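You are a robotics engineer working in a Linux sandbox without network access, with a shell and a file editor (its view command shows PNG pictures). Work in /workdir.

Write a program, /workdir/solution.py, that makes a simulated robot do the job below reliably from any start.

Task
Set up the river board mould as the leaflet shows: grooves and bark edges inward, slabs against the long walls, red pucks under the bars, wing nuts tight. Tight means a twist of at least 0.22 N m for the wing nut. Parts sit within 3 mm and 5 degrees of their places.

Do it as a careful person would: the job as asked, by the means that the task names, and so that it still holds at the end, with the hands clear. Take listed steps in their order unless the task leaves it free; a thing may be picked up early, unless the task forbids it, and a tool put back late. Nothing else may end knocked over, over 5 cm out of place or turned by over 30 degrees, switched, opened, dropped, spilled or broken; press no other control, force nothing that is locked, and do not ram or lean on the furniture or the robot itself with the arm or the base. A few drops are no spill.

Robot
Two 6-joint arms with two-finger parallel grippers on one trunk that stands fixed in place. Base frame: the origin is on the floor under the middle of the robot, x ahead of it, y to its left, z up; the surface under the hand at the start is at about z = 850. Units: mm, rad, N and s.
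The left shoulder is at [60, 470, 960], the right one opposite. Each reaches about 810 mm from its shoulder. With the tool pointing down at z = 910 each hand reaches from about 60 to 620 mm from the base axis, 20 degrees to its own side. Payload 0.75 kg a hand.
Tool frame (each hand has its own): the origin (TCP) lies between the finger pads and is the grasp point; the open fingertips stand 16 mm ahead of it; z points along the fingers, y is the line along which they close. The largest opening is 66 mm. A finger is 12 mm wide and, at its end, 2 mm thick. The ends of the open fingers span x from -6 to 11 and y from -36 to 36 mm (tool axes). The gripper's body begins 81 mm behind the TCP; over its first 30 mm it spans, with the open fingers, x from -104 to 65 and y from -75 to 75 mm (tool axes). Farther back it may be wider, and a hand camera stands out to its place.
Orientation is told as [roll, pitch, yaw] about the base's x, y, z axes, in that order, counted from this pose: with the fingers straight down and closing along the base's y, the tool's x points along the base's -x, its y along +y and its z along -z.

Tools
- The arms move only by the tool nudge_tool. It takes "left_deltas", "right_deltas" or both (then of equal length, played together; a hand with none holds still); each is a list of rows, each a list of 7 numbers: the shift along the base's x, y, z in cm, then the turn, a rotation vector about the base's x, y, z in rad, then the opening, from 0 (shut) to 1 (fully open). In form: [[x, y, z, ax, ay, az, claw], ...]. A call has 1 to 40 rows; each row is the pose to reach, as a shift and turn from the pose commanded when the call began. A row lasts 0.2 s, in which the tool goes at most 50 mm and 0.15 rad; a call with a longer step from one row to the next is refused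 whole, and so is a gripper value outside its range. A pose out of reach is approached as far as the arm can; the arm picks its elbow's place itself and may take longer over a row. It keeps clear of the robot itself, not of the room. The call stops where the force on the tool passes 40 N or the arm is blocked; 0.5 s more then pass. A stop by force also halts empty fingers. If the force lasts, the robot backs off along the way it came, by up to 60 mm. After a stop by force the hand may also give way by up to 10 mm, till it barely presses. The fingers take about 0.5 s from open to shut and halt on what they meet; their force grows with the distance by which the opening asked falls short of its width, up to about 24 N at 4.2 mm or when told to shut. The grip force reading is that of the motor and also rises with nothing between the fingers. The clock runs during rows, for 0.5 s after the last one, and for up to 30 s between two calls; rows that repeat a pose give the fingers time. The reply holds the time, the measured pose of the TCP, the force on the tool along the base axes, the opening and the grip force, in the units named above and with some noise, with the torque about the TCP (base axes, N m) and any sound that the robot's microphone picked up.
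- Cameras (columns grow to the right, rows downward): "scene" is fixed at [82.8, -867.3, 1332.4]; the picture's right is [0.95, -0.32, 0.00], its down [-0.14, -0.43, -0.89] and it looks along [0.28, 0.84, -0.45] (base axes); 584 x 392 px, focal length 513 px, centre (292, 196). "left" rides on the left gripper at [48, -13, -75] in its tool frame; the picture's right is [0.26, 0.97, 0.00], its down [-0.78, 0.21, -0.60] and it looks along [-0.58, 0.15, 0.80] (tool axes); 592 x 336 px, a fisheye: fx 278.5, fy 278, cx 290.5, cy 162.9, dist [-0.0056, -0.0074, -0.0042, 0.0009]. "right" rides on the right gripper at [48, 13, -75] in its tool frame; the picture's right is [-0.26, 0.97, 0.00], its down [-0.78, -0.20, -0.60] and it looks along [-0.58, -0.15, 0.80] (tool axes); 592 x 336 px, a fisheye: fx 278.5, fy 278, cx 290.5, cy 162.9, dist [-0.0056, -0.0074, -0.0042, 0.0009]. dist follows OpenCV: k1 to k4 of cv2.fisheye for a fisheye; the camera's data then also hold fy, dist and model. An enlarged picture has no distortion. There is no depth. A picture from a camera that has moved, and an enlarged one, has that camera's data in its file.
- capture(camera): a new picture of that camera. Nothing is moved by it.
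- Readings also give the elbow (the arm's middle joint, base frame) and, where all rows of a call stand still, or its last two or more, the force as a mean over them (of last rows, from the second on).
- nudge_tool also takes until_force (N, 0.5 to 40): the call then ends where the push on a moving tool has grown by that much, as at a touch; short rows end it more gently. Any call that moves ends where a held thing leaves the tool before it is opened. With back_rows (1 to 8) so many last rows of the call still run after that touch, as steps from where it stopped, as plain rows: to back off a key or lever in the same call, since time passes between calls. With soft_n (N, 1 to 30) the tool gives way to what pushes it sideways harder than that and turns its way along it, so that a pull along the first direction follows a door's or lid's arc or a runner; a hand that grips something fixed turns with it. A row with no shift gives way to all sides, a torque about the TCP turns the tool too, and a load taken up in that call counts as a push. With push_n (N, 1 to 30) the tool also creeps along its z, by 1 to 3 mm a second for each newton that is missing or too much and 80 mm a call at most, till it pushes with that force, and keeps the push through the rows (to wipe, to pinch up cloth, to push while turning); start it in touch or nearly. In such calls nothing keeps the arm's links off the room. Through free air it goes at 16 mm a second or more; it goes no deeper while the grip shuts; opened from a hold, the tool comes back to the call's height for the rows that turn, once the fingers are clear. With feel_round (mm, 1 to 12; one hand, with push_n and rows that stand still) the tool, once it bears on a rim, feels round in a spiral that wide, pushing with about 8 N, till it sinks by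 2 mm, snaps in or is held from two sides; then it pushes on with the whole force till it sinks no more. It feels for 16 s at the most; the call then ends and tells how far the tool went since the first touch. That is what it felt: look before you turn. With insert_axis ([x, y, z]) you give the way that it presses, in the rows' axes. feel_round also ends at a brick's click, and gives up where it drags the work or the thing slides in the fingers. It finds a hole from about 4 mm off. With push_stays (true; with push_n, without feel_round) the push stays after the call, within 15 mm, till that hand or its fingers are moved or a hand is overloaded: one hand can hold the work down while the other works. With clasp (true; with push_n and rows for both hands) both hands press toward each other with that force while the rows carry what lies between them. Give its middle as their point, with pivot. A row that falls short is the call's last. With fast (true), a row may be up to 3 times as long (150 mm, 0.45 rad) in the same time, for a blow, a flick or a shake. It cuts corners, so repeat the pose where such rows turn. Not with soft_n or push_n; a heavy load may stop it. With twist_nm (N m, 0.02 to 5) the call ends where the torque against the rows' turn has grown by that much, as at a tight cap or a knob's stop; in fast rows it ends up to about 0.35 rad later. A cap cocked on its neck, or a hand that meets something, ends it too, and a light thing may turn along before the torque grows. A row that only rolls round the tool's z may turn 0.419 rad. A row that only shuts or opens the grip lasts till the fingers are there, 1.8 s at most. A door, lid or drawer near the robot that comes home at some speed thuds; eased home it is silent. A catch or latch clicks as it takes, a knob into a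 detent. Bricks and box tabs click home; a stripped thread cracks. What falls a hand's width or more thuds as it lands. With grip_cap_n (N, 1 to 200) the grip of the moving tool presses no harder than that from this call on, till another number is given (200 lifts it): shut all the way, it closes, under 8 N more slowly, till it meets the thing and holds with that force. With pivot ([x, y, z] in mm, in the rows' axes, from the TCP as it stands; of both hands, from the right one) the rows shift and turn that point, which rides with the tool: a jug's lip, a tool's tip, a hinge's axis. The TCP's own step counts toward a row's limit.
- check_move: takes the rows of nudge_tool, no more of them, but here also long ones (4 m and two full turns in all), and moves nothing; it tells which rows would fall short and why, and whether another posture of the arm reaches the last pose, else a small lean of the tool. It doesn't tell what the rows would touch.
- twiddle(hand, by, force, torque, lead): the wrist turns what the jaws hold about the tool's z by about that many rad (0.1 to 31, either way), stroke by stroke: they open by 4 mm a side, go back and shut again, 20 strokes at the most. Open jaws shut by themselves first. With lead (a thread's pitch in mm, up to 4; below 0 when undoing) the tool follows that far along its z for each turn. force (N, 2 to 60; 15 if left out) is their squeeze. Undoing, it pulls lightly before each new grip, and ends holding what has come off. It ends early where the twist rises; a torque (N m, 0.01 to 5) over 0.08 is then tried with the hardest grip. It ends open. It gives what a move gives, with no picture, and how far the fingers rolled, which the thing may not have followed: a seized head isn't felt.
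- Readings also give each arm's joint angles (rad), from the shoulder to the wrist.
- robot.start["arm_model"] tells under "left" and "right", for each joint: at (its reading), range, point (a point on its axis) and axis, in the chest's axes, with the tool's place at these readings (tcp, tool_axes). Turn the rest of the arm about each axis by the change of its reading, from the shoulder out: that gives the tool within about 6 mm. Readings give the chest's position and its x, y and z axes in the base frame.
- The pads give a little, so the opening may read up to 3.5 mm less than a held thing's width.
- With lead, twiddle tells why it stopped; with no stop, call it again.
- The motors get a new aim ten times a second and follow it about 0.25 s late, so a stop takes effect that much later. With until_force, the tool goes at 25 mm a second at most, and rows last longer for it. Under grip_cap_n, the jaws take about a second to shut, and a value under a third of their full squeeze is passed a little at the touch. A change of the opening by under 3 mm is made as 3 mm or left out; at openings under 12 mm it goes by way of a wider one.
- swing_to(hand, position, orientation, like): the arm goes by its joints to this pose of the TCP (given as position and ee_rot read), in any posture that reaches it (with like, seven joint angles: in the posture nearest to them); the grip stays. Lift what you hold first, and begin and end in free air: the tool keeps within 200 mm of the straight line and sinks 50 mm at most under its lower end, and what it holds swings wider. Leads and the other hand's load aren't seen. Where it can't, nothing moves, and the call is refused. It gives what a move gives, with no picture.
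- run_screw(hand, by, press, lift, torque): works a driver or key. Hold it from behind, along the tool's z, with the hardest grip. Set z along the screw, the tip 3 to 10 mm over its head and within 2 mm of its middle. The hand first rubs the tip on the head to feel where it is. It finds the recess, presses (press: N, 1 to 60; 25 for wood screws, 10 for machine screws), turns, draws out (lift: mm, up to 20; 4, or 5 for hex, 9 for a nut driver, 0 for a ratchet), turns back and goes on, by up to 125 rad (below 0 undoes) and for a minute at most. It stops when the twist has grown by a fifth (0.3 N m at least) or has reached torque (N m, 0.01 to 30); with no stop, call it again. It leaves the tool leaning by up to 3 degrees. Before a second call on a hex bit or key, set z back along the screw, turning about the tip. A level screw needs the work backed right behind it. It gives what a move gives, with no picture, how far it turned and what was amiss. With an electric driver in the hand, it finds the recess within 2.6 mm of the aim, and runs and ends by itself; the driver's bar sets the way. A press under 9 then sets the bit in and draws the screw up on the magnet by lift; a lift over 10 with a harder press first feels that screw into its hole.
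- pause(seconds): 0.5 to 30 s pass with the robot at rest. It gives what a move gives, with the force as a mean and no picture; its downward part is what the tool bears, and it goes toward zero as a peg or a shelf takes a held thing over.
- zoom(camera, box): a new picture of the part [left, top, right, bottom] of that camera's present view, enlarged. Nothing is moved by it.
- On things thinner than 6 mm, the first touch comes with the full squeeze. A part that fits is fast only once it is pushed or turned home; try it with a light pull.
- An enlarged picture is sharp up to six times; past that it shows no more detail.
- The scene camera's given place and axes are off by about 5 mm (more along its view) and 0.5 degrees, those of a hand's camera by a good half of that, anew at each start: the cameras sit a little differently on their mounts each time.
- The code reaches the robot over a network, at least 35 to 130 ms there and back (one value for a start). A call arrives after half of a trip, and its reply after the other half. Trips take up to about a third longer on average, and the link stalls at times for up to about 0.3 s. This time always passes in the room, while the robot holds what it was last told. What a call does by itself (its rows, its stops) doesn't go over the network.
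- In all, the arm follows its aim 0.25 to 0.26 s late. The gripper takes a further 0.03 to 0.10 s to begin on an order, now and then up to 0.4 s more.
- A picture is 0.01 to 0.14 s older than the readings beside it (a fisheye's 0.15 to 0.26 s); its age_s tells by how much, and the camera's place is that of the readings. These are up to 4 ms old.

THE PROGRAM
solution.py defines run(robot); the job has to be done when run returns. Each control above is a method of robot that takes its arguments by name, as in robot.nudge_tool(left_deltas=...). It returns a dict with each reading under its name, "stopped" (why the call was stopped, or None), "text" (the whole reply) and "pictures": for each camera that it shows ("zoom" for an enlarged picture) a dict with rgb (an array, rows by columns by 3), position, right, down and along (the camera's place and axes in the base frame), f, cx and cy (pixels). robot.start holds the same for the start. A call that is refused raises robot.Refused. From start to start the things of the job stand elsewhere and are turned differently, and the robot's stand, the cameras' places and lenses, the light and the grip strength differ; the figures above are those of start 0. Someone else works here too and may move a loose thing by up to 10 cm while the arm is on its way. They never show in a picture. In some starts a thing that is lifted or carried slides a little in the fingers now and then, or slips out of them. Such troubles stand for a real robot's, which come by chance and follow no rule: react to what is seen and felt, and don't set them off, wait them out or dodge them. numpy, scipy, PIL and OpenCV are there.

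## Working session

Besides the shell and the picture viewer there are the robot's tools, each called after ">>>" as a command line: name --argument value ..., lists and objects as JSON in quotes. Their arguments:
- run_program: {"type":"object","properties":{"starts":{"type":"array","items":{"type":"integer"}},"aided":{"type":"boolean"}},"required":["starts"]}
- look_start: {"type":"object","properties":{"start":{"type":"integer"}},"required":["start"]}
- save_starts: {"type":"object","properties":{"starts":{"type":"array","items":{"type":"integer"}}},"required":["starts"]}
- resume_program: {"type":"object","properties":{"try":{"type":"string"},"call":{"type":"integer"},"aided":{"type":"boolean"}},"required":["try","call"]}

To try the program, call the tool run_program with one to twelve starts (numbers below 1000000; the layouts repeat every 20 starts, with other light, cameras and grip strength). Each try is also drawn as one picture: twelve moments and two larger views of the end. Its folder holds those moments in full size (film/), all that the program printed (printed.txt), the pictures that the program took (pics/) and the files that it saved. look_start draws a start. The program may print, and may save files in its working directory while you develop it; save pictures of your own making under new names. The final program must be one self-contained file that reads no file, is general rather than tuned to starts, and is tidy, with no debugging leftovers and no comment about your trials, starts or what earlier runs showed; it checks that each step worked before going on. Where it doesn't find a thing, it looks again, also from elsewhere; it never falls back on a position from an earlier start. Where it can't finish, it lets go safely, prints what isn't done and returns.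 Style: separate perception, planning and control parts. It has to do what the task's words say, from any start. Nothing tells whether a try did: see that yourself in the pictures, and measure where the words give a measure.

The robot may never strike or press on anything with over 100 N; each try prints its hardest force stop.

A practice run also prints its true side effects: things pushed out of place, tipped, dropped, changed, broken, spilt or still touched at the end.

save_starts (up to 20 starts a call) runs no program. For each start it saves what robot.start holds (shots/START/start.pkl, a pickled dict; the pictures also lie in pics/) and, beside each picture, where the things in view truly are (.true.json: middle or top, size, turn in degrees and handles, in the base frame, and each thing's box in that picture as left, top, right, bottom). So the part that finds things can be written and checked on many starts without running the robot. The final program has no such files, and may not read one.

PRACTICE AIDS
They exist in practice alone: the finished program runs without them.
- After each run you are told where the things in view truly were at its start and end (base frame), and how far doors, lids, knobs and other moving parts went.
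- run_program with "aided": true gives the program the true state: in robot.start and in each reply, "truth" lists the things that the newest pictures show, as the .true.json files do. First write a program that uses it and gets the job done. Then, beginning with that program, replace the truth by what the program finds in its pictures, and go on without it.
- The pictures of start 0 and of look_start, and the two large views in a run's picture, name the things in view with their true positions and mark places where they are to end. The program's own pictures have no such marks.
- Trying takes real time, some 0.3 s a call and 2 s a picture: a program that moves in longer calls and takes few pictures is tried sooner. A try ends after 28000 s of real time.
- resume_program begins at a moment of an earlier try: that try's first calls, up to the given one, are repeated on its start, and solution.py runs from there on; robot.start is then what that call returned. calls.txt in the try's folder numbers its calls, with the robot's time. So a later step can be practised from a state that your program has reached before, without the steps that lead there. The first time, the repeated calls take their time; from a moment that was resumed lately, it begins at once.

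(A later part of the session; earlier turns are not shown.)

```bash
cd /workdir && cat src/l_work.py
```

```text
from k_survey import *
# ======================================================================================
# Control 3: looking, travelling, picking up and putting down
# ======================================================================================


class Lost(Setback):
    """A part isn't where it was thought to be."""

    def __init__(self, part):
        super().__init__(f'lost a {part.name}')
        self.part = part

    def __reduce__(self):  # dev
        return Lost, (self.part,)  # dev


def squared_up(grip, point, closing, play):
    """A part's pose in the tool's frame once the pads have centred it and turned it square, but for
    some play about its length."""
    closing, point = grip[:3, :3] @ closing, apply(grip, point)
    turn = rotvec(rot_between(closing, EY * np.sign(closing[1])))
    turn -= grip[:3, 0] * np.clip(turn @ grip[:3, 0], -play, play)
    return shifted(turned(grip, rot(turn), point), -EY * point[1])


def slack(part, size):
    """The covariance and pivot of a step that a part may have made, in the fingers or on what it stands on."""
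    if part.hand:
        turns = [0.4 if part.kind is LONG else 0.1, 1.5 if part.shape.radius > 50 else 3, 0.1]
        return spread(np.array([1.2, 0.03, 1.2]) * size, np.array(turns) * size), TIP
    return spread([size, size, 0], [0, 0, size * 50 / part.shape.radius]), apply(part.T, part.shape.centre)


def slips(part):
    """Larger steps that a part is apt to make, in its own frame: turns and slides in the fingers, or a nut's spin."""
    if part.hand:
        swings = np.array([0, 6, -6, 12, -12, 20, -20]) * (1 if part.shape.radius > 50 else 2)
        turns = [rot(np.array([roll, swing, 0]) * DEG) for swing in swings for roll in ((0, 7, -7, 14, -14) if part.kind is LONG else (0,))]
        grips = [turned(part.grip, R, TIP) for R in turns] + [shifted(part.grip, step) for step in box_corners((-5, 0, 5), (0,), (0, 5))]
        return inv(part.grip) @ np.array(grips)
    return pose(R=axis_turns(2, np.arange(0, 180, 9 if part.kind is NUT and part.T[2, 2] > 0.9 else 180) * DEG))


class Worker:
    def __init__(self, scene, arms):
        self.scene, self.arms, self.plate = scene, {arm.hand: arm for arm in arms}, scene.plate
        self.taken_at, self.taken_width, self.mould_checked, self.supports = None, 0, False, {}

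    def relief(self):
        return Relief(self.scene.board, [part for part in self.scene.parts if not part.hand])

    def jostled(self, size):
        """Allow for the mould's having been pushed by about size mm."""
        self.scene.loosen(self.plate, *slack(self.plate, size))
        for part in self.scene.parts:
            if part.place:
                self.scene.loosen(part, *slack(part, min(size / 4, 0.3)))

    def loaded_arm(self):
        return next((arm for arm in self.arms.values() if arm.hand.part), None)

    def fitted(self, shot, part):
        """A fit without the other parts that the shot doesn't bear out, and the support of the given part."""
        fit = self.scene.fit(shot, fingers=shot.opening > 5, wide=True)
        fit.supports = {p: evenly_supported(fit, twin) for p, twin in fit.twins.items() if fit.support(twin)[1] >= 12}
        astray = [fit.twins[p] for p, support in fit.supports.items() if support < 0.25 and p is not part]
        fit.supports = {p: support for p, support in fit.supports.items() if fit.support(fit.twins[p])[1] >= 40}
        if astray:
            fit.leave_out(astray)
        trace('   fit', shot.hand.name, np.round(fit.support(), 2), fit.strayed()[:6] * [1, 1, 1, 57, 57, 57], [f'{p.name} {s:.2f}' for p, s in fit.supports.items()])
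        return fit, evenly_supported(fit, fit.twins[part]) if part in fit.twins else 0.0

    def doubts_mould(self):
        """Whether the last picture should have shown the mould, and didn't."""
        return max((support for part, support in self.supports.items() if part.place or part is self.plate), default=1) < 0.5

    def likeliest_slip(self, shot, part, T):
        """The slip from the pose T after which the shot bears a part out best."""
        steps, others, supports = slips(part), [p for p in self.scene.parts if p is not part], []
        covariance, pivot = slack(part, 1.5)
        axes = own_axes(part.hand.tool) @ lever(pivot, part.grip[:3, 3]) if part.hand else lever(pivot, part.at)
        for step in steps:
            body = Body(part.name, part.shape, T @ step)
            fit = Fit([shot], [body], [body], axes @ covariance @ axes.T + spread(0.2, 0.1), others).settle((5, 2))
            supports.append(evenly_supported(fit, body))
        trace('   slips', np.round(supports, 2))
        return steps[np.argmax(supports)]

    def observe(self, arm, part, size, points=None, least=0.4):
        """Learn from a picture of a part that may have moved by about size mm. Where that doesn't
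        fit, wider steps and slips are tried. Returns whether the part was seen."""
        corners = apply(part.T, part.shape.corners)
        shot = arm.shoot(corners if points is None else np.vstack([corners, points]), 110)
        before, grip, was, best = self.scene.catch_up(shot), part.grip, part.T, None
        for size, slipped in [(size, False), *[(2, True)] * (len(slips(part)) > 1), (4, False)]:
            step = self.likeliest_slip(shot, part, best[0].twins.get(part, part).T) if slipped else np.eye(4)
            self.scene.covariance, part.T, part.grip = before.copy(), was @ step, grip @ step if part.hand else None
            self.scene.loosen(part, *slack(part, size))
            if size > 3:
                self.scene.loosen_hand(arm.hand, spread(0.8, 0.2))
            fit, support = self.fitted(shot, part)
            if best is None or support > best[1] + 0.1:
                best = fit, support, self.scene.covariance, part.T, part.grip
            if best[1] > (0.6 if slipped or part.kind is NUT else 0.66):
                break
        fit, support, self.scene.covariance, part.T, part.grip = best
        self.supports = fit.supports
        if support > least:
            self.scene.accept(fit)
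            trace('   saw', part.name, round(support, 2), step_between(was, part.T) * [1, 1, 1, 57, 57, 57])
        snapshot(shot.refresh(), self.scene.parts + shot.screens, 'see')
        return support > least

    def travel(self, arm, goal, opening=None, gap=22):
        """Go over everything to the joint angles goal, once the other arm is out of the way."""
        relief = self.relief()
        for other in self.arms.values():
            if other is not arm and not other.parked:
                self.park(other)
        arm.claw = arm.claw if opening is None else opening / FULL_OPENING
        arm.glide(route(arm.hand, relief, goal, tool_cloud(arm.hand, opening), gap), 0.55 if arm.hand.part else 0.75, hold=2)

    def park(self, arm):
        arm.park(route(arm.hand, self.relief(), arm.parking, tool_cloud(arm.hand))[:-1])

    def hover_height(self, arm, tool, opening, gap):
        return max(self.relief().rise(apply(tool, tool_cloud(arm.hand, opening)), 9), 0) + gap

    def hover(self, arm, tool, opening, gap):
        """The joint angles at which the tool is clear of everything, over the given pose."""
        return raised_angles(arm.hand, arm.hand.angles_for(tool), self.hover_height(arm, tool, opening, gap))

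    def pick(self, move):
        arm, hand, part = self.arms[move.hand], move.hand, move.part
        small = part.shape.radius < 50
        self.travel(arm, self.hover(arm, part.T @ move.grasp, move.opening, 22), move.opening)
        expected = part.T
        if not self.observe(arm, part, 0.7, least=0.4 if part.setbacks else 0.52):
            raise Lost(part)
        if norm(step_between(expected, part.T) * np.repeat([1, part.shape.radius * bool(part.kind.period)], 3)) > 6:
            raise Setback('the part lies otherwise than planned for')
        tool = part.T @ turned(move.grasp, rot_z(0 if part.kind.period else -step_between(expected, part.T)[5]), np.zeros(3))
        height = self.hover_height(arm, tool, move.opening, 12)
        arm.home_in(hand.tool_at(self.hover(arm, tool, move.opening, 12)), 2.5, height=7, tries=4)
        arm.through([lifted(tool, 1)])
        if not arm.home_in(tool, 1.2 if small else 2.0, height=1.5 if small else 2.5, tries=5):
            trace('   blocked')
            raise Lost(part)
        if part.kind is WASHER and self.relief().rise(apply(tool, gripper_clouds(round(move.opening))[0]), 0) > -1:
            arm.dip(3)
        skew = np.arcsin(min(norm(np.cross(part.T[:3, :3] @ move.closing, hand.tool[:3, 1])), 1)) / DEG
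        arm.set_opening(0)
        trace('   shut', hand.opening, move.width, 'skew', round(skew, 1))
        if abs(hand.opening - move.width + 0.5) > 3.5:
            arm.set_opening(move.opening)
            raise Lost(part)
        play = (6 + 3 * max(hand.opening - move.width - 0.2, 0)) * DEG if skew > 5 else 0
        self.scene.attach(part, hand, squared_up(inv(hand.tool) @ part.T, move.point, move.closing, play))
        wobble = 1.5 if small else 0.4
        self.scene.loosen(part, spread([1 + skew / 15, 0.4, 1 + skew / 12], [wobble + skew / 7, 1 + skew / 10, wobble + skew / 20]), TIP)
        arm.bearing, self.taken_at, self.taken_width = True, hand.tool, hand.opening
        arm.rise(height + 10)
        self.check_load(arm, 1)

    def holds(self, arm):
        return abs(arm.hand.opening - self.taken_width) < 5

    def check_load(self, arm, slip, points=None):
        """See how the held part sits, as it may have slid in the fingers."""
        part = arm.hand.part
        if not self.holds(arm) or not self.observe(arm, part, slip, points):
            raise Lost(part)

    def put(self, place, stopovers=None):
        """Put the held part in its place, or else down in one of the given poses."""
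        arm = self.loaded_arm()
        hand, part = arm.hand, arm.hand.part
        way, entry = WAYS[part.kind], place.entry if place else 10
        T, cost = best_release(hand, self.relief(), place.poses(self.plate.T) if place else alike(part.kind, stopovers).reshape(-1, 4, 4), entry + 5)
        trace('   release cost', cost)
        if not np.isfinite(cost):
            raise Setback('the grip does not suit the place')
        local = inv(self.plate.T) @ T
        targets = apply(lifted(T, entry), way.keys)
        over = hand.tool_at(self.hover(arm, T @ inv(part.grip), None, 18))
        if place:
            over = lookout(hand, over, targets)
        self.travel(arm, self.hover(arm, over, None, max(0, 18 + self.relief().rise(apply(over, tool_cloud(hand)), 9))))
        self.check_load(arm, 1, targets)
        if place and self.doubts_mould() and not self.mould_checked:
            self.jostled(5)
            self.check_load(arm, 0.3, targets)
            if self.doubts_mould():
                raise Lost(self.plate)
        self.mould_checked = False
        if place and part.kind is not PUCK:
            self.lead_in(arm, place, local)
        else:
            tool = lifted(self.plate.T @ local, 4) @ inv(part.grip)
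            arm.through([hand.tool_at(self.hover(arm, tool, None, 10)), lifted(tool, 3)])
            self.check_load(arm, 0.3)
            arm.home_in(lifted(self.plate.T @ local, 3) @ inv(part.grip), way.tolerance if place else 2.5, apply(part.grip, way.keys), 1.7, 8)
        self.set_down(arm, local, 1.5 if place and part.kind is not PUCK else 6)
        self.let_go(arm, place, local)

    def sinking(self, arm, T):
        """How far both ends of the held part are below where they would be at the pose T."""
        part = arm.hand.part
        misses = arm.misses(T @ inv(part.grip), apply(part.grip, WAYS[part.kind].keys))
        trace('      misses', misses.ravel())
        return misses[:, 2].min()

    def lead_in(self, arm, place, local):
        """Start the held part into its place."""
        hand, part, way = arm.hand, arm.hand.part, WAYS[arm.hand.part.kind]

        def entry():
            return lifted(self.plate.T @ local, place.entry)

        def tool(row, signs):
            return way.pose(entry(), row, *signs) @ inv(part.grip)

        choices = sorted(itertools.product((1, -1), repeat=2), key=lambda signs: strain(hand.chain, hand.angles_for(tool(way.start, signs))))
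        for attempt in range(3):
            signs = choices[(attempt + 3 * part.setbacks) // 2 % 3]
            arm.through([hand.tool_at(self.hover(arm, tool(way.start, signs), None, 6)), lifted(tool(way.start, signs), 2)])
            self.check_load(arm, 0.3)
            arm.home_in(tool(way.start, signs), way.tolerance, apply(part.grip, way.keys), tries=8)
            if len(way.steps):
                self.wedge_in(arm, way, functools.partial(tool, signs=signs))
            else:
                self.peg_in(arm, entry())
            self.jostled(0.7)
            self.check_load(arm, 1)
            if self.sinking(arm, entry()) > (8 if len(way.steps) else 3):
                return
            arm.relax()
            arm.rise(max(self.sinking(arm, entry()), 0) + 12)
            self.check_load(arm, 1)
        raise Setback('found no way in')

    def peg_in(self, arm, entry):
        """Press the held part lightly on the studs, and rub it round on them if it doesn't sink."""
        arm.dip((4 if arm.hand.part.kind is WASHER else 6) - self.sinking(arm, entry))
        if 2 < self.sinking(arm, entry) < 4.5:
            arm.dip(4)
        if arm.hand.part.kind is NUT:
            arm.through([turned(arm.hand.tool_at(arm.aim), rot_z(-30 * DEG), entry[:3, 3])], 0.5, free=False)
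        if self.sinking(arm, entry) < 4.5:
            pressed = arm.hand.tool_at(arm.aim)
            arm.through([*shifted(pressed, np.array(SPIRAL)), lifted(pressed, -2)], 0.06, free=False, hold=2)

    def wedge_in(self, arm, way, tool):
        """Dip one corner of the held part into the gap, slide it up to the sides, and level it."""
        row = way.start
        for step in way.steps:
            if step[2:].any():
                row = row + step
                arm.through([tool(row)], 0.08, free=False)
            else:
                row = row + unit(step) * arm.slide(unit((tool(row + step) - tool(row))[:3, 3]), norm(step))

    def set_down(self, arm, local, early):
        """Lower the held part straight down to the height of the pose local in the mould's frame, or as
        far as the fingers can go with it. It may come to rest so many mm early."""
        hand, part, T = arm.hand, arm.hand.part, self.plate.T @ local
        T = stepped(T, step_between(T, part.T) * [1, 1, 0, 0, 0, 1])
        fingers = apply(T @ inv(part.grip), gripper_clouds(round(hand.opening + 7))[0])
        T, last = lifted(T, np.clip(self.relief().rise(fingers, 1.5) + 1, 0, 8)), -np.inf
        if part.kind is not PUCK:
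            arm.through([T @ inv(part.grip)], 0.15, free=False)
        arm.bearing = False
        for depth in (1, 4, 7, 10):
            if part.kind is PUCK:
                arm.dip(-self.sinking(arm, T))
            else:
                arm.through([lifted(T, -depth) @ inv(part.grip)], 0.1, free=False)
            if self.sinking(arm, T) <= -1.5:
                self.check_load(arm, 1)
            sunk = self.sinking(arm, T)
            if sunk > -1.5 or -early < sunk < last + 0.7:
                return
            last = sunk
        raise Setback('the part does not go down')

    def let_go(self, arm, place, local):
        hand, part = arm.hand, arm.hand.part
        arm.relax()
        self.scene.detach(part)
        self.scene.set_level(part, self.plate.T @ local)
        self.jostled(0.4)
        if place:
            play, T = WAYS[part.kind].play, self.plate.T @ local
            T = T if part.shape.radius > 50 else pose(T[:3, 3], part.T[:3, :3])
            self.scene.fix(part, self.plate, place, part.T if play > 1 else T, play)
        arm.set_opening(hand.opening + 7)
        arm.rise(self.hover_height(arm, hand.tool, None, 25))
        if not self.observe(arm, part, 0 if place else 1.5):
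            raise Lost(part)
        trace('   placed', step_between(local, inv(self.plate.T) @ part.T) * [1, 1, 1, 57, 57, 57])

    def put_back(self, arm):
        """Let go of a part whose pose in the fingers isn't known, low over the spot that it was taken from."""
        hand, part = arm.hand, arm.hand.part
        tool = lifted(self.taken_at, 3 if part.shape.radius > 50 else 9)
        self.travel(arm, self.hover(arm, tool, None, 30), gap=22 + part.shape.radius / 4)
        arm.home_in(hand.tool_at(self.hover(arm, tool, None, 30)), 4, height=10, tries=2)
        arm.through([tool], 0.1)
        self.drop(arm)

    def drop(self, arm):
        """Open the fingers and take it that the hand is empty."""
        self.scene.detach(arm.hand.part)
        arm.bearing = False
        arm.set_opening(max(arm.hand.opening + 8, 14))
        arm.rise(50)

    def push(self, slab):
        """Push a slab towards its long wall, with shut fingers at its bark."""
        plan = plan_push(self.scene.hands, self.relief(), self.plate.T, slab)
        if plan is None:
            raise Setback('no hand reaches the bark')
        hand, tool, direction, gap, away = plan
        arm, grip = self.arms[hand], inv(slab.T) @ tool
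        self.travel(arm, self.hover(arm, tool, 50, 18), 50)
        if not self.observe(arm, slab, 0.3):
            raise Lost(slab)
        tool = slab.T @ grip
        arm.set_opening(0)
        arm.home_in(hand.tool_at(self.hover(arm, tool, 0, 10)), 2.5, height=7, tries=4)
        arm.through([tool])
        arm.home_in(tool, 2.5, height=2.5, tries=3)
        origin = hand.tool[:3, 3]
        arm.slide(direction, gap + away + 4, lag=5.5, first=gap + away - 6)
        pushed = (hand.tool[:3, 3] - origin) @ direction
        arm.through([shifted(hand.tool, -4 * direction)])
        arm.rise(self.hover_height(arm, hand.tool, 50, 25))
        arm.set_opening(50)
        self.scene.fix(slab, self.plate, slab.place, self.plate.T @ shifted(slab.place.T, slab.place.offset / SLAB_GAP * np.clip(gap + away - 6 - pushed, 0.3, gap)), 1.5)
        self.jostled(1.2)
        if not self.observe(arm, slab, 1):
            raise Lost(slab)
        trace('   pushed', pushed, slab_gaps(self.plate.T, slab))
```

```bash
cd /workdir && cat src/i_plan.py
```

```text
from h_space import *
# ======================================================================================
# Planning 2: where each part belongs, and the grasps and stopovers that take it there
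# ======================================================================================

FLIPPED, ON_END = rot(EX * np.pi), rot(EY * np.pi / 2)
SLAB_Y = STUD_Y - LONG_WALL[1] / 2 - SLAB_BACK
SLAB_GAP = 23.0
BAR_TOP = LONG_WALL[2] + BAR[2]
NUT_START = STUD_TOP - 9.0


def alike(kind, T, period=None):
    """The poses in which a part looks the same as at T."""
    turns = [rot_z(yaw) for yaw in np.arange(0, 2 * np.pi - 0.01, period or kind.period or 15 * DEG)]
    if kind in (END, CLAMP):
        turns += [R @ FLIPPED for R in turns]
    return T[..., None, :, :] @ np.array([turned(np.eye(4), R, kind.shape.centre * EZ) for R in turns])


class Place:
    """Where a part belongs in the mould's frame. It is set down at the offset from there, straight
    down from the height entry."""

    def __init__(self, kind, position, yaw, entry, offset=(0, 0, 0)):
        self.kind, self.T, self.entry, self.offset = kind, pose(position, rot_z(yaw)), entry, np.array(offset, float)
        self.retouches = 0

    def poses(self, mould):
        """All poses that the part may be set down in."""
        return alike(self.kind, mould @ shifted(self.T, self.offset), 15 * DEG if self.kind is NUT else None)


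def leaflet():
    """The places to fill, step by step."""
    sides, corners = (-1, 1), list(itertools.product((-1, 1), (1, -1)))
    return [[Place(LONG, (0, y * STUD_Y, 0), np.pi * (y > 0), STUD_TOP) for y in sides],
            [Place(END, (x * (GROOVE[0] + GROOVE[1]) / 2, 0, 0), np.pi / 2, LONG_WALL[2]) for x in sides],
            [Place(kind, (0, y * SLAB_Y, 0), np.pi * (y > 0), END_WALL[2], (0, -y * SLAB_GAP, 0))
             for kind, y in ((WALNUT_SLAB, -1), (ASH_SLAB, 1))],
            [Place(PUCK, (x * STUD_X, y * PUCK_Y, SLAB_HEIGHT), 0, 10) for x, y in corners],
            [Place(CLAMP, (x * STUD_X, 0, LONG_WALL[2]), np.pi / 2, STUD_TOP - LONG_WALL[2]) for x in sides],
            [Place(WASHER, (x * STUD_X, y * STUD_Y, BAR_TOP), 0, STUD_TOP - BAR_TOP) for x, y in corners],
            [Place(NUT, (x * STUD_X, y * STUD_Y, BAR_TOP + WASHER_HEIGHT), 0, STUD_TOP - NUT_START,
                   (0, 0, NUT_START - BAR_TOP - WASHER_HEIGHT)) for x, y in corners]]


def misplacement(mould, part, place):
    """The step from a place to a part's pose, in the mould's axes. Turns that don't show are left out."""
    poses = alike(part.kind, place.T)
    steps = np.array([step_between(T, inv(mould) @ part.T) for T in poses])
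    step = steps[np.linalg.norm(steps[:, 3:], axis=1).argmin()]
    return step * [1, 1, 1, 1, 1, part.shape.radius > 50]


def pinches(kind):
    """The ways to pinch a part: the point between the pads, the line along which they close, the
    width there, and how far the fingertips reach past the point."""
    if kind is LONG:
        return [((x, 0, 28), EY, LONG_WALL[1], 8) for x in range(-60, 61, 15)]
    if kind is END:
        return [((x, 0, 20), axis, width, 4) for x in (-55, -25, 0, 25, 55) for axis, width in ((EY, END_WALL[1]), (EZ, END_WALL[2]))]
    if kind in (ASH_SLAB, WALNUT_SLAB):
        widths = ASH_WIDTHS if kind is ASH_SLAB else WALNUT_WIDTHS
        xs = np.linspace(-SLAB_LENGTH / 2, SLAB_LENGTH / 2, len(widths))
        return [((xs[i], widths[i] / 2 - SLAB_BACK, 17), EY, widths[i], 5) for i in range(5, len(widths) - 5)
                if abs(widths[i + 1] - widths[i - 1]) < 3]
    if kind is CLAMP:
        return [((x, 0, 8), EY, BAR[1], 4) for x in range(0, 46, 15)]
    if kind is NUT:
        return [((0, 0, 6.5), EY, 2 * HUB_RADIUS, 3.5), ((0, 0, 16), EX, 2 * WING[2][0], 4)]
    radius, height = (PUCK_RADIUS, PUCK_HEIGHT) if kind is PUCK else (WASHER_RADIUS, WASHER_HEIGHT)
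    return [((0, 0, height / 2), EY, 2 * radius, 3.5)]


@functools.lru_cache(maxsize=None)
class Grasps:
    """The tool's poses in a part's frame, with the point and width pinched and a cost for the twist in the grip."""

    def __init__(self, kind):
        rows = []
        leans = range(-180, 180, 15) if kind is END else range(-60, 61, 5) if kind is NUT else range(-40, 41, 5)
        for (point, closing, width, sink), side, lean in itertools.product(pinches(kind), (1, -1) if kind.period == 2 * np.pi or kind is CLAMP else (1,), leans):
            z = rot(closing * lean * DEG) @ (-EY if closing[2] else -EZ)
            R = np.c_[np.cross(side * closing, z), side * closing, z]
            T = pose(point - R @ (TIP - [0.3, 0, sink]), R)
            body = apply(T, gripper_clouds(round(width))[1])
            if min(solid.distance(body).min() for solid in kind.shape.solids) > 4:
                rows.append((T, point, width, 2 * (kind.mass * point[0] / 16) ** 2 + (point[0] / 100) ** 2 + 3 * (kind is NUT and width > 20)))
        self.poses, self.points, self.widths, self.costs = map(np.array, zip(*rows))


def lean_cost(tool_z, tool_x):
    """Steep tools and steep views from the camera are preferred."""
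    lean, sight = (np.arccos(np.clip(-v[..., 2], -1, 1)) for v in (tool_z, 0.9 * tool_z - 0.436 * tool_x))
    return np.where(lean < 62 * DEG, 2 * lean ** 2 + sight ** 2, np.inf)


def fitting(relief, kind, tools, openings, wedging):
    """How well open grippers fit in among the things: a cost, and how far each has to rise to clear the support."""
    costs, lifts = np.zeros(len(tools)), np.zeros(len(tools))
    openings = np.minimum(np.rint(openings), FULL_OPENING)
    for opening in np.unique(openings):
        some = openings == opening
        fingers, body = (apply(tools[some], cloud) for cloud in gripper_clouds(opening))
        lift = np.maximum(relief.rise(fingers, 1.5) + (0 if kind is WASHER else 2), 0)
        tight = 0.5 * (relief.rise(fingers, 3) > lift + 1) + 0.4 * (relief.rise(fingers, 6) > lift + 1) \
            + 1.0 * (relief.rise(body, 12) + 12 > lift)
        if wedging:
            wedged = np.maximum(relief.rise(apply(tools[some], blade_cloud(opening)), 1.5) + 2, 3)
            tight, lift = tight + 3 * (lift >= 6), np.where(lift < 6, lift, wedged)
        costs[some] = np.where((lift < 6) & (relief.rise(body, 6) + 5 < lift), tight + 0.05 * lift, np.inf)
        lifts[some] = lift
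    return costs, lifts


def tool_costs(hand, relief, kind, tools, entry, openings, wedging=False):
    """What it costs a hand to come straight down from the height entry to each of the poses, and the rises."""
    costs, lifts = lean_cost(tools[:, :3, 2], tools[:, :3, 0]), np.zeros(len(tools))
    costs[np.linalg.norm(hand.chain.wrist(tools), axis=1) > sum(hand.chain.lengths[1:3]) + 15] = np.inf
    some = np.isfinite(costs)
    if some.any():
        costs[some] += np.maximum(*(strain(hand.chain, hand.angles_for(lifted(tools[some], height))) for height in (0, entry)))
        some = np.isfinite(costs)
        tight, lifts[some] = fitting(relief, kind, tools[some], openings[some], wedging)
        costs[some] += tight
    return costs, lifts


class Options:
    """What each hand's grasps cost on a part, with the tool's poses and openings. Of the part's
    poses, the skews about its length and the gaps beside it, the best one counts."""

    def __init__(self, hands, relief, kind, poses, entry, gaps, skews=(0,), wedging=False):
        grasps, tried = Grasps(kind), []
        count = len(grasps.costs)
        for skew, (rank, gap) in itertools.product(skews, enumerate(gaps)):
            tools = (poses[:, None] @ turned(grasps.poses, rot(EX * skew), grasps.points.mean(0))).reshape(-1, 4, 4)
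            openings = np.tile(np.minimum(grasps.widths + 2 * gap + 45 * abs(skew), FULL_OPENING), len(poses))
            extra = np.where(np.abs(poses[:, 2, :3] @ grasps.poses[:, :3, 1].T) < 0.15, grasps.costs, np.inf).ravel() \
                + 15 * skew ** 2 + 1.5 * bool(skew) + 0.6 * rank
            tried.append((tools, openings, extra, np.full(len(extra), bool(skew))))
        tools, openings, extra, skewed = map(np.concatenate, zip(*tried))
        some, rows = np.isfinite(extra), []
        for hand in hands:
            costs, lifts = extra.copy(), np.zeros(len(extra))
            more, lifts[some] = tool_costs(hand, relief, kind, tools[some], entry, openings[some], wedging)
            costs[some] += more
            best = costs.reshape(-1, count).argmin(0) * count + np.arange(count)
            rows.append((costs[best], lifted(tools[best], lifts[best]), openings[best], poses[best // count % len(poses)], skewed[best]))
        self.costs, self.tools, self.openings, self.poses, self.skewed = map(np.concatenate, zip(*rows))


def least_costs(hands, kind, poses):
    """Lower bounds of the costs of all grasps, for each of many sets of poses."""
    grasps = Grasps(kind)
    xs, ys, zs = (np.einsum('paij,gj->pagi', poses[..., :3, :3], grasps.poses[:, :3, i]).astype(np.float32) for i in range(3))
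    costs, bounds = np.where(np.abs(ys[..., 2]) < 0.15, grasps.costs + lean_cost(zs, xs), np.inf), []
    for hand in hands:
        wrists = apply(poses, apply(grasps.poses, [0, 0, -hand.chain.lengths[5]])) - hand.chain.shoulder
        spare = sum(hand.chain.lengths[1:3]) - np.linalg.norm(wrists, axis=-1)
        bounds.append((costs + np.where(spare > 3, 2 * np.maximum(1 - spare / 35, 0) ** 2, np.inf)).min(1))
    return np.hstack(bounds)


def stopovers(scene, part):
    """Poses in which a part can be put down for a while, on the board or on what is already in place."""
    kind, mould = part.kind, scene.plate.T
    relief = Relief(scene.board, [p for p in scene.parts if p is not part])
    support = Relief(scene.board, [p for p in scene.parts if p.place or p is scene.plate])
    rests = [UPRIGHT] + [ON_END] * bool(kind is END and abs(part.T[2, 1]) > 0.7)
    spots = box_corners((-330, -230, -110, -40, 0, 40, 110, 230, 280, 330), (-85, -47, 0, 47), (0,))
    grid = box_corners(np.linspace(-1, 1, 41 if kind.shape.radius > 50 else 9), np.linspace(-1, 1, 9), (0,))
    frames = (mould @ pose(spots[:, None], axis_turns(2, np.arange(0, kind.period + 0.01 - 15 * DEG * bool(kind.period), 15 * DEG)))).reshape(-1, 4, 4)
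    corners = (grid[:, None, :2] * box_corners((-1, 1), (-1, 1), (0,))[:, :2]).min(-1) > (0.45 if kind.shape.radius > 50 else 0.9)
    found = []
    for R in rests:
        footprints = apply(frames, grid * (np.ptp(kind.shape.corners @ R.T, axis=0) / 2 + (5 if R is UPRIGHT else 18)))
        borne = support.at(footprints) > relief.at(footprints, 6).max(1)[:, None] - 0.9
        steady = (borne[..., None] & corners).any(1).all(1)
        found += [lifted(frame @ kind.resting(R, 0), np.median(support.at(points)[bears]) - frame[2, 3])
                  for frame, points, bears in zip(frames[steady], footprints[steady], borne[steady])]
    return np.array(found).reshape(-1, 4, 4)


class Move:
    """One hand picks a part up and puts it down in a place, or else at a stopover."""

    def __init__(self, part, hands, start, choice, place, stopover, cost):
        grasps = Grasps(part.kind)
        h, g = divmod(choice, len(grasps.costs))
        self.part, self.hand, self.place, self.stopover, self.cost = part, hands[h], place, stopover, cost
        self.opening, self.width = start.openings[choice], grasps.widths[g]
        self.grasp = inv(part.T) @ start.tools[choice]
        labels = inv(part.T) @ start.poses[choice]
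        self.point, self.closing = apply(labels, grasps.points[g]), labels[:3, :3] @ grasps.poses[g, :3, 1]


class Planner:
    """Finds the first move of the cheapest way, by at most two stopovers, from a part's pose to one of the places."""

    STOPOVER = 5.0

    def __init__(self, scene, kind, places):
        self.scene, self.mould, self.kind, self.hands, self.places = scene, scene.plate.T, kind, scene.hands, places
        self.parts = [p for p in scene.parts if p.kind is kind and not p.place]
        relief = Relief(scene.board, [p for p in scene.parts if p not in self.parts])
        self.ends = np.array([self._end_costs(relief, place) for place in places])

    def _end_costs(self, relief, place):
        costs = Options(self.hands, relief, self.kind, place.poses(self.mould), place.entry + 8, (3,)).costs
        if self.kind is NUT:
            grasps = Grasps(NUT)
            costs += np.tile(np.where(grasps.widths < 20, 8 * np.arccos(-grasps.poses[:, 2, 2]) ** 2, np.inf), len(self.hands))
        return costs

    def _start(self, relief, part):
        skews = np.arange(-24, 25, 8) * DEG if self.kind is LONG and part.T[2, 2] > 0.9 else (0,)
        options = Options(self.hands, relief, self.kind, alike(self.kind, part.T), 25, (7, 4, 3), skews, part.shape.radius > 50)
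        options.costs += np.random.default_rng(part.setbacks).random(len(options.costs)) * max(part.setbacks - 1, 0)
        return options

    def _direct(self, part, start):
        totals = self.ends + np.where(start.skewed, np.inf, start.costs)
        place, choice = np.unravel_index(totals.argmin(), totals.shape)
        return Move(part, self.hands, start, choice, self.places[place], None, totals.min())

    def _by_stopover(self, part, start, limit):
        """The best move to a stopover, if the whole way costs less than the limit. Stopovers are
        rated by lower bounds, and checked in full only when they are on the best way."""
        relief = Relief(self.scene.board, [p for p in self.scene.parts if p is not part])
        poses = alike(self.kind, stopovers(self.scene, part))
        costs, checked, last = least_costs(self.hands, self.kind, poses), np.zeros(len(poses), bool), self.ends.min(0)
        while len(poses):
            one = (costs + last).min(1) + self.STOPOVER
            onward = costs + one[:, None]
            two = (costs + onward.min(0)).min(1) + self.STOPOVER
            totals = (costs + start.costs).min(1) + np.minimum(one, two)
            first = totals.argmin()
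            if totals[first] >= limit:
                break
            needed = [first] + [(onward + costs[first]).min(1).argmin()] * bool(two[first] < one[first])
            if checked[needed].all():
                return Move(part, self.hands, start, (costs[first] + start.costs).argmin(), None, poses[first, 0], totals[first])
            for i in needed:
                if not checked[i]:
                    exact = Options(self.hands, relief, self.kind, poses[i], 25, (7,)).costs
                    costs[i], checked[i] = np.maximum(exact - 0.5, costs[i]), True
        return None

    def next_move(self):
        """The move to make next, or None if no part can be brought to a place."""
        relief, starts, best = Relief(self.scene.board, self.scene.parts), {}, None
        for part in sorted(self.parts, key=lambda part: norm(part.at - self.mould[:3, 3])):
            starts[part] = self._start(relief, part)
            move = self._direct(part, starts[part])
            best = move if best is None or move.cost < best.cost else best
            if best.cost < self.ends.min() + 1.5:
                break
        for part, start in sorted(starts.items(), key=lambda item: item[1].costs.min()):
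            if start.costs.min() + self.ends.min() + self.STOPOVER + 2 < best.cost:
                best = self._by_stopover(part, start, best.cost - 1) or best
        return best if best and np.isfinite(best.cost) else None


def best_release(hand, relief, poses, entry):
    """Of the poses for the held part, the one that suits the hand best, and its cost."""
    tools = poses @ inv(hand.part.grip)
    costs = tool_costs(hand, relief, hand.part.kind, tools, entry, np.full(len(tools), hand.opening + 5))[0]
    return min(zip(poses, costs), key=lambda option: option[1], default=(None, np.inf))


def steep_poses(hand, point, leans):
    """Poses of the tool with its tip at a point, leaning towards the shoulder and rolled every way."""
    turns, leans = (a.ravel() for a in np.meshgrid(np.arange(-165, 166, 15) * DEG, leans))
    R = rot_z(heading(point - hand.chain.shoulder)) @ axis_turns(1, -leans) @ axis_turns(2, turns) @ TOOL_DOWN
    return pose(point - R @ TIP, R)


def slab_gaps(mould, slab):
    """How far the two ends of a slab's sawn edge are from its long wall."""
    ends = apply(inv(mould @ slab.place.T) @ slab.T, [(x * SLAB_LENGTH / 2, -SLAB_BACK, 0) for x in (-1, 1)])
    return ends[:, 1] + SLAB_BACK


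def plan_push(hands, relief, mould, slab):
    """The hand, its pose in the river and the way to go, to push a slab against its long wall."""
    gaps, widths = slab_gaps(mould, slab), ASH_WIDTHS if slab.kind is ASH_SLAB else WALNUT_WIDTHS
    x = 70 * (gaps[1] - gaps[0]) / max(gaps.sum(), 1.0) + (-4 if slab.kind is ASH_SLAB else -2)
    bark = np.interp(x, np.linspace(-SLAB_LENGTH / 2, SLAB_LENGTH / 2, len(widths)), widths) - SLAB_BACK
    direction, options = -(mould @ slab.place.T)[:3, 1], []
    for hand, away in itertools.product(hands, (9, 13, 17)):
        tools = steep_poses(hand, apply(slab.T, (x, bark + away, SLAB_HEIGHT - 11)), np.arange(0, 41, 5) * DEG)
        costs, lifts = tool_costs(hand, relief, slab.kind, tools, 40, np.zeros(len(tools)))
        costs += strain(hand.chain, hand.angles_for(shifted(tools, direction * (gaps.mean() + away + 5)))) + 0.3 * lifts \
            + 0.5 * np.abs(np.sin(2 * np.arcsin(np.clip(tools[:, :3, 1] @ direction, -1, 1))))
        options.append((costs.min(), hand, lifted(tools, lifts)[costs.argmin()], away))
    cost, hand, tool, away = min(options, key=lambda option: option[0])
    trace('   push plan', hand.name, cost, away, x, gaps)
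    return (hand, tool, direction, np.interp(x, (-SLAB_LENGTH / 2, SLAB_LENGTH / 2), gaps), away) if np.isfinite(cost) else None


# How parts are led in. A row gives the shift along and across the part, the height of its lowest edge's middle over
# the entry, and the degrees by which its leading end and its leading side dip. The first row is the start, the others
# are steps from there. A level step ends at a touch.
STRAIGHT = [(0, 0, 3, 0, 0)]
INTO_GROOVES = [(-2.5, -3, 6, 1.5, 12), (0, 0, -12, 0, 0), (7, 0, 0, 0, 0), (0, 0, -2, -2, 0), (0, 6.5, 0, 0, 0),
                (0, 0, -7, 0.5, -7), (0, -0.5, -5, 0, -5)]
BETWEEN_WALLS = [(-4, 0, 10, 2.5, 0), (0, 0, -13, 0, 0), (9, 0, 0, 0, 0), (0, 0, -9, -2.5, 0), (-0.5, 0, -8, 0, 0)]
SPIRAL = [(r * np.cos(a), r * np.sin(a), 0) for r, a in zip(np.linspace(1.5, 4.5, 25), np.arange(25) * np.pi / 4)]


class Way:
    """How a kind of part goes into its place: the rows that lead it in, how closely it has to start,
    how far from its middle the points lie that have to meet the mould, and its play once it is in."""

    def __init__(self, kind, rows, tolerance, reach, play):
        self.kind, self.start, self.steps = kind, np.array(rows[0], float), np.array(rows[1:], float)
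        self.tolerance, self.play, self.keys = tolerance, play, np.array([[-reach, 0, 0], [reach, 0, 0]], float)

    def pose(self, T, row, ends=1, sides=1):
        """The part's pose at a row, where T is its pose at the entry."""
        along, size = T[:3, 0] * ends, np.ptp(self.kind.shape.corners, axis=0)
        across = np.cross(EZ, along) * sides
        edge = apply(T, self.kind.shape.centre) - EZ * size[2] / 2 + across * size[1] / 2
        x, y, z, pitch, roll = row
        return shifted(turned(T, rot(np.cross(EZ, along * pitch + across * roll) * DEG), edge), along * x + across * y + EZ * z)


WAYS = {way.kind: way for way in (
    Way(LONG, STRAIGHT, 0.9, STUD_X, 0.4), Way(END, INTO_GROOVES, 1.4, END_WALL[0] / 2, 0.5),
    Way(ASH_SLAB, BETWEEN_WALLS, 2.0, SLAB_LENGTH / 2, 1.5), Way(WALNUT_SLAB, BETWEEN_WALLS, 2.0, SLAB_LENGTH / 2, 1.5),
    Way(PUCK, STRAIGHT, 0.9, 0, 1.2), Way(CLAMP, STRAIGHT, 1.1, STUD_Y, 0.6), Way(WASHER, STRAIGHT, 0.7, 0, 0.4),
    Way(NUT, STRAIGHT, 0.7, 0, 0.3))}
```

```bash
cd /workdir && cat src/m_refind.py src/n_nuts.py src/o_job.py
```

```text
from l_work import *
# ======================================================================================
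# Control 4: looking for parts that have gone astray
# ======================================================================================


def fallen(kind, T, relief):
    """The pose in which a part comes to rest if it is let fall from T."""
    up = np.abs(T[2, :3]).argmax()
    centre = apply(T, kind.shape.centre)
    T = turned(T, rot_between(T[:3, up] * np.sign(T[2, up]), EZ), centre)
    points = apply(T, kind.shape.cloud)
    points[:, 2] = relief.at(points) - (points[:, 2] - points[:, 2].min())
    planes = ConvexHull(np.vstack([points, centre - 900 * EZ]), qhull_options='QJ').equations
    planes = planes[planes[:, 2] > 0.3]
    heights = -(planes[:, :2] @ centre[:2] + planes[:, 3]) / planes[:, 2]
    T = turned(T, rot_between(EZ, planes[heights.argmin(), :3]), centre)
    return lifted(T, relief.rise(apply(T, kind.shape.cloud), 0))


class Finder:
    def __init__(self, worker):
        self.worker, self.scene, self.plate = worker, worker.scene, worker.plate
        self.best_supports = {}

    def look(self, target, distance, yaw, arm=None):
        """A wide picture of a point, by the given arm or else by the nearer one."""
        arm = arm or min(self.worker.arms.values(), key=lambda arm: norm(arm.chain.shoulder - target) + 80 * arm.parked)
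        goals = viewpoints(arm.hand, target, distance, yaw * DEG)
        if not goals:
            return []
        self.worker.travel(arm, goals[0], FULL_OPENING)
        shot = arm.shoot_wide()
        fit = self.worker.fitted(shot, None)[0]
        self.worker.supports = fit.supports
        if fit.support()[0] > 0.45:
            self.scene.accept(fit)
            for part, support in fit.supports.items():
                self.best_supports[part] = max(support, self.best_supports.get(part, 0))
        snapshot(shot.refresh(), self.scene.parts + shot.screens, 'look')
        return [shot]

    def strays(self):
        """The loose parts that the looks since the last call should have shown, and didn't."""
        supports, self.best_supports = self.best_supports, {}
        return [part for part in self.scene.parts if supports.get(part, 1) < 0.25 and not part.place and part is not self.plate]

    def check_mould(self):
        """Look the mould over, as it may have been pushed. The bare plate is sought anew if need be."""
        shots = []
        for size, yaw in ((4, 0), (8, 80), (8, -50), (12, 30), (12, -80)):
            self.worker.jostled(size)
            shots += self.look(self.plate.at, 300, yaw)
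            if not self.worker.doubts_mould():
                self.worker.mould_checked = True
                return True
            if len(shots) > 1 and not any(part.place for part in self.scene.parts):
                board, self.plate.T = self.scene.board, find_plate([shot.refresh() for shot in shots], self.plate.at[2])[1]
                self.scene.board_on_plate = inv(self.plate.T) @ board
        return False

    def levels(self, kind, region):
        """The heights that a part may lie on within a region."""
        board = self.scene.board[2, 3] + BOARD_TOP
        low, high = region.min(0), region.max(0)
        heights = self.worker.relief().at(box_corners(np.linspace(low[0], high[0], 40), np.linspace(low[1], high[1], 40), (0,)))
        mould = [self.plate.at[2] + z for z in (0, SLAB_HEIGHT, LONG_WALL[2], BAR_TOP, TABLE_TOP)]
        return [board + h for h in kind.heights] + [z for z in mould if (np.abs(heights - z) < 1.5).mean() > 0.004]

    def take_in(self, bodies, kind, shots):
        parts = [Part(kind, body.T) for body in bodies]
        for part in parts:
            self.scene.add(part, resting_spread(part))
            trace('   found', part.name, part.at, heading(part.T[:3, 0]) / DEG, part.T[:3, 2])
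        for shot in shots if parts else []:
            fit = self.worker.fitted(shot, parts[0])[0]
            if fit.support()[0] > 0.45:
                self.scene.accept(fit)
        return parts

    def where_it_fell(self, kind, T, shots):
        """The best of the poses that a part may have come to after a fall from T, if the shots bear it out."""
        relief, random, results = self.worker.relief(), np.random.default_rng(0), []
        for scatter in np.linspace(0, 1, 24):
            step = random.normal(size=6) * scatter * [10, 10, 0, 0, 0, 8 / kind.shape.radius]
            rolled = turned(T, rot(T[:3, 0] * random.choice([0, 0, 0, 1, -1]) * np.pi / 2), apply(T, kind.shape.centre))
            results.append(tried(kind, fallen(kind, stepped(rolled, step), relief), shots, self.scene.parts, 3))
        return max(results, key=lambda result: result[0])

    def where_it_belongs(self, lost, places, shots):
        """The poses that a part may have in the places next to it, and how well the shots bear them out."""
        poses = [lost.T @ step for step in slips(lost)] if lost.place else []
        for place in places:
            if place.kind is lost.kind and not lost.place and norm(apply(self.plate.T, place.T[:3, 3])[:2] - lost.at[:2]) < 45:
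                poses += list(place.poses(self.plate.T)[:12 if lost.kind is NUT else 1])
        results = [tried(lost.kind, T, shots, self.scene.parts, 0.5) for T in poses]
        return [(support + 0.1, body) for support, body in results]

    def refind(self, lost, vacant):
        """Look for a part round where it was last known to be. Returns it in a list, if it is found."""
        kind, centre = lost.kind, apply(lost.T, lost.shape.centre)
        self.scene.remove(lost)
        centre[2] = self.worker.relief().at(centre) + 10
        region = np.c_[circle(135, 16, centre[:2]), np.zeros(16)]
        shots, distance = [], 330 if kind.shape.radius > 50 else 260
        for looks in ([(0, 0, 0), (0, 0, 80)], [(60, 70, 0), (-70, 60, -70), (-60, -70, 0), (70, -60, 70)]):
            shots += [shot for x, y, yaw in looks for shot in self.look(centre + [x, y, 0], distance, yaw)]
            shots = [shot.refresh() for shot in shots]
            results = [(tried(kind, body.T, shots, self.scene.parts, 1)[0], body)
                       for body in seek(kind, shots, region, self.levels(kind, region), list(self.scene.parts), 1)]
            results += self.where_it_belongs(lost, vacant, shots)
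            if all(support < 0.75 for support, _ in results):
                results.append(self.where_it_fell(kind, lost.T, shots))
            support, body = max(results, key=lambda result: result[0])
            trace('   refind', [round(r[0], 2) for r in results])
            if support > (0.7 if len(looks) == 2 else 0.55):
                found = self.take_in([body], kind, shots)
                found[0].setbacks = lost.setbacks
                return found
        return []

    def sweep(self, kind, count, attempt):
        """Look over the whole board for so many more parts of a kind."""
        shots = []
        for arm in reversed(self.worker.arms.values()):
            for x, y, distance, yaw in BOARD_LOOKS[arm.hand.name]:
                shots += self.look(apply(self.scene.board, (x + 30 * attempt, y - 25 * attempt, 0)), distance - 40, yaw + 25 * attempt, arm)
            region = apply(self.scene.board, box_corners((-720, 560), (-130, 260), (0,)))
            bodies = seek(kind, [shot.refresh() for shot in shots], region, self.levels(kind, region), list(self.scene.parts), count)
            if self.take_in(bodies, kind, shots):
                return True
        return False
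from m_refind import *
# ======================================================================================
# Control 5: running the wing nuts down, with the fingers as a fork round the hub
# ======================================================================================

PITCH, MOST_STROKES = 1.25, 24
TOUCH_TWIST, TIGHT_TWIST = 0.25, 0.55
FORK_GAP, FORK_CLEAR = 22.0, 53.0
FORK_POINT, NUT_POINT = np.array([0.0, 0.0, 9.0]), np.array([0.0, 0.0, 16.0])
STROKE_END, WINGS_FREE, WINGS_DRIVEN = 1.9, 0.15, 0.8


def wing_angle(hand, angles, nut):
    """By how much a nut's wings are behind the tool's x, for a tool that turns clockwise."""
    return wrap(heading(nut.T[:3, 0]) - heading(hand.tool_at(angles)[:3, 0]), np.pi)


def fork_angles(hand, nut):
    """The joint angles at which a stroke on a nut starts, and their cost. The last joint's axis passes
    through the nut as steeply as it can, and the wings stand clear of the fingers."""
    leans, point = np.arange(0, 30, 1.0) * DEG, apply(nut.T, NUT_POINT)
    R = rot_z(heading(point - hand.chain.shoulder)) @ axis_turns(1, -leans) @ TOOL_DOWN
    angles = hand.angles_for(pose(point - R @ FORK_POINT, R))
    costs = strain(hand.chain, angles) + 25 * leans ** 2
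    best = angles[costs.argmin()]
    best[5] = wrap(best[5] + WINGS_FREE - wing_angle(hand, best, nut) + 1.1, np.pi) - 1.1
    return best, costs.min()


class Screwing:
    """Half a turn at each stroke: the fingers close to a fork and roll, then open and roll back."""

    def __init__(self, worker, nut):
        self.worker, self.nut = worker, nut
        self.hand = min(worker.arms, key=lambda hand: fork_angles(hand, nut)[1])
        self.arm = worker.arms[self.hand]

    @property
    def start(self):
        return self.hand.tool_at(fork_angles(self.hand, self.nut)[0])

    @property
    def height(self):
        """How far the nut is over its seat."""
        return misplacement(self.worker.plate.T, self.nut, self.nut.place)[2]

    def approach(self):
        worker, arm = self.worker, self.arm
        worker.travel(arm, worker.hover(arm, self.start, FORK_CLEAR, 15), FORK_CLEAR)
        if not worker.observe(arm, self.nut, 0.3):
            raise Lost(self.nut)
        arm.through([self.start])

    def pull(self):
        """Turn on in small steps till the twist at rest is well over what counts as tight."""
        for _ in range(14):
            if self.arm.twist > TIGHT_TWIST or self.hand.angles[5] > self.hand.chain.limits[1, 5] - 0.15:
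                break
            self.arm.roll(0.08)
            trace('      pull', round(self.hand.angles[5], 3), round(self.arm.twist, 2))
        return self.arm.twist > TIGHT_TWIST

    def stroke(self):
        """Returns whether the nut has come tight."""
        arm, hand, nut = self.arm, self.hand, self.nut
        miss = arm.misses(self.start, FORK_POINT)
        if norm(miss[:2]) > 2 or abs(miss[2]) > 3 or abs(wing_angle(hand, hand.angles, nut) - WINGS_FREE) > 0.3:
            arm.home_in(self.start, 1.5, FORK_POINT[None], 2.5, 3)
        driven_from = hand.angles[5] + WINGS_DRIVEN - wing_angle(hand, hand.angles, nut)
        arm.claw = FORK_GAP / FULL_OPENING
        stopped = arm.roll(STROKE_END - hand.angles[5], 0.39 if self.height > 1.6 else 0.18, wait=2, twist_nm=TOUCH_TWIST)
        tight = stopped and self.height < 2 and self.pull()
        turn = max(hand.angles[5] - driven_from, 0)
        nut.T = lifted(nut.T @ pose(R=rot_z(-turn)), -min(turn * PITCH / (2 * np.pi), max(self.height, 0)))
        self.worker.scene.loosen(nut, spread([0, 0, 0.4], [0, 0, 8]))
        arm.claw = FORK_CLEAR / FULL_OPENING
        arm.roll(-0.4 if tight else fork_angles(hand, nut)[0][5] - hand.angles[5], wait=2)
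        trace('   stroke', stopped, tight, round(turn, 2), round(self.height, 2))
        return tight

    def run(self):
        self.approach()
        for _ in range(MOST_STROKES):
            tight = self.stroke()
            if tight or not self.worker.observe(self.arm, self.nut, 0):
                self.arm.rise(45)
                self.worker.jostled(1)
                if not self.worker.observe(self.arm, self.nut, 0.3):
                    raise Lost(self.nut)
                self.nut.tight = tight and self.height < 1.2
                if self.nut.tight:
                    return
                self.approach()
        raise Setback('a nut does not run down')
from n_nuts import *
# ======================================================================================
# The job
# ======================================================================================

MOST_SETBACKS, MOST_ACTIONS = 14, 60
PLACE_SHIFT, PLACE_TURN = 3.0, 5 * DEG


class Unfinished(Exception):
    """The job can't be taken any further."""


class Job:
    def __init__(self, robot):
        self.robot, self.scene, self.steps = robot, Scene(robot.start), leaflet()
        self.arms = [Arm(robot, self.scene, hand) for hand in self.scene.hands]
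        self.worker = self.finder = None
        self.at_mould, self.lost = False, []

    def begin(self):
        Survey(self.scene, self.arms).run()
        self.worker = Worker(self.scene, self.arms)
        self.finder = Finder(self.worker)

    def occupant(self, place):
        return next((part for part in self.scene.parts if part.place is place), None)

    def vacant(self, places):
        return [place for place in places if not self.occupant(place)]

    def loose(self, kind):
        return [part for part in self.scene.parts if part.kind is kind and not part.place]

    def adopt(self, part, places):
        """Take a part that was found again as placed, if it lies in one of the places."""
        for place in places:
            step = misplacement(self.scene.plate.T, part, place)
            step[:3] -= place.offset * np.clip(step[:3] @ place.offset / max(place.offset @ place.offset, 1), 0, 1.3)
            if place.kind is part.kind and norm(step[:3]) < PLACE_SHIFT and norm(step[3:]) < (PLACE_TURN if part.shape.radius > 50 else 12 * DEG):
                self.scene.fix(part, self.scene.plate, place, part.T, WAYS[part.kind].play)

    def bring(self, vacant):
        """Make one move that takes a part to, or nearer to, one of the vacant places."""
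        kind = vacant[0].kind
        vacant = [place for place in vacant if place.kind is kind]
        if not self.loose(kind) and not any(self.finder.sweep(kind, len(vacant), attempt) for attempt in range(3)):
            raise Unfinished(f'no {kind.name} was found')
        move = Planner(self.scene, kind, vacant).next_move()
        if move is None:
            trace('   no plan')
            raise Lost(self.loose(kind)[0])
        trace('=== move', move.part.name, move.hand.name, 'place' if move.place else 'stop', round(move.cost, 1), move.point, 'lean', round(np.arccos(-(move.part.T @ move.grasp)[2, 2]) / DEG))
        try:
            self.worker.pick(move)
            self.at_mould = bool(move.place)
            self.worker.put(move.place, move.stopover)
        except Setback:
            move.part.setbacks += 1
            raise

    def advance(self, places):
        """Do the next thing that a step of the leaflet still needs. Returns False if it needs nothing."""
        mould, self.at_mould = self.scene.plate.T, True
        for part in filter(None, map(self.occupant, places)):
            allowed = min(1.8 + 0.25 * part.place.retouches, PLACE_SHIFT)
            if part.kind in (ASH_SLAB, WALNUT_SLAB) and slab_gaps(mould, part).max() > allowed - 0.3:
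                part.place.retouches += 1
                self.worker.push(part)
                return True
            if part.kind is PUCK and norm(misplacement(mould, part, part.place)[:2]) > allowed:
                part.place.retouches += 1
                self.scene.free(part)
            if part.kind is NUT and not part.tight:
                Screwing(self.worker, part).run()
                return True
        vacant, self.at_mould = self.vacant(places), False
        if vacant:
            self.bring(vacant)
        return bool(vacant)

    def unload(self, gently):
        """Get both hands empty and clear. A held part is set down properly if it can be seen in the
        fingers, and else let go of where it was taken from."""
        worker = self.worker
        for arm in self.arms:
            if not arm.parked:
                arm.relax()
        arm = worker.loaded_arm()
        if arm:
            part = arm.hand.part
            self.lost.append(part)
            if arm.hand.opening < 1:
                worker.drop(arm)
            else:
                arm.rise(worker.hover_height(arm, arm.hand.tool, None, 15))
                if gently and worker.holds(arm) and worker.observe(arm, part, 3):
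                    worker.put(None, stopovers(self.scene, part))
                    self.lost = [other for other in self.lost if other is not part]
                else:
                    worker.put_back(arm)
        for arm in self.arms:
            if not arm.parked:
                arm.rise(worker.hover_height(arm, arm.hand.tool, None, 15))

    def recover(self, places, in_a_row):
        """Clear up after a setback, and find what was lost or moved in it."""
        self.worker.jostled(1.5)
        self.unload(in_a_row < 3 and self.scene.plate not in self.lost)
        if self.at_mould and not self.finder.check_mould():
            raise Unfinished('the mould was not found again')
        self.at_mould = False
        self.finder.strays()
        for _ in range(2):
            for part in self.lost:
                if part in self.scene.parts and part is not self.scene.plate:
                    for found in self.finder.refind(part, self.vacant(places)):
                        self.adopt(found, self.vacant(places))
            self.lost = self.finder.strays()
        self.lost = []

    def complete(self, places):
        """Do one step of the leaflet."""
        count = in_a_row = 0
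        for _ in range(MOST_ACTIONS):
            checkpoint('s', (self, places, in_a_row))
            try:
                if in_a_row:
                    self.recover(places, in_a_row)
                    in_a_row = 0
                elif not self.advance(places):
                    return
            except (Setback, self.robot.Refused) as setback:
                trace('!!! SETBACK', setback)
                self.lost += [setback.part] if isinstance(setback, Lost) else []
                count, in_a_row = count + 1, in_a_row + 1
                if count > MOST_SETBACKS:
                    break
        raise Unfinished(f'a {places[0].kind.name} would not go in place')

    def faults(self):
        """What isn't as the leaflet shows."""
        for place in itertools.chain(*self.steps):
            part = self.occupant(place)
            step = part and misplacement(self.scene.plate.T, part, place)
            if not part or norm(step[:3]) > PLACE_SHIFT or norm(step[3:]) > PLACE_TURN:
                yield f'a {place.kind.name} is not in its place'
            elif part.kind is NUT and not part.tight:
                yield 'a wing nut is not tight'

    def finish(self):
        """Leave the hands empty and clear, after a last look at the mould."""
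        self.unload(False)
        for yaw in (0, 80):
            self.finder.look(self.scene.plate.at, 300, yaw)
        for arm in self.arms:
            if not arm.parked:
                self.worker.park(arm)

    def run(self):
        try:
            self.begin()
            for places in self.steps:
                self.complete(places)
        except Exception as reason:
            trace('CRASH', __import__('traceback').format_exc())
            print('Stopped:', reason)
        for _ in range(3 if self.worker else 0):
            try:
                self.finish()
                break
            except (Setback, self.robot.Refused) as reason:
                print('While clearing up:', reason)
        faults = sorted(set(self.faults()))
        trace('FINAL', faults, *[f'\n   FINAL {p.name} {misplacement(self.scene.plate.T, p, p.place) * [1, 1, 1, 57, 57, 57]}' for p in self.scene.parts if p.place])
        print(f'Not done: {"; ".join(faults)}.' if faults else 'The mould is set up.')


def run(robot):
    Job(robot).run()
```

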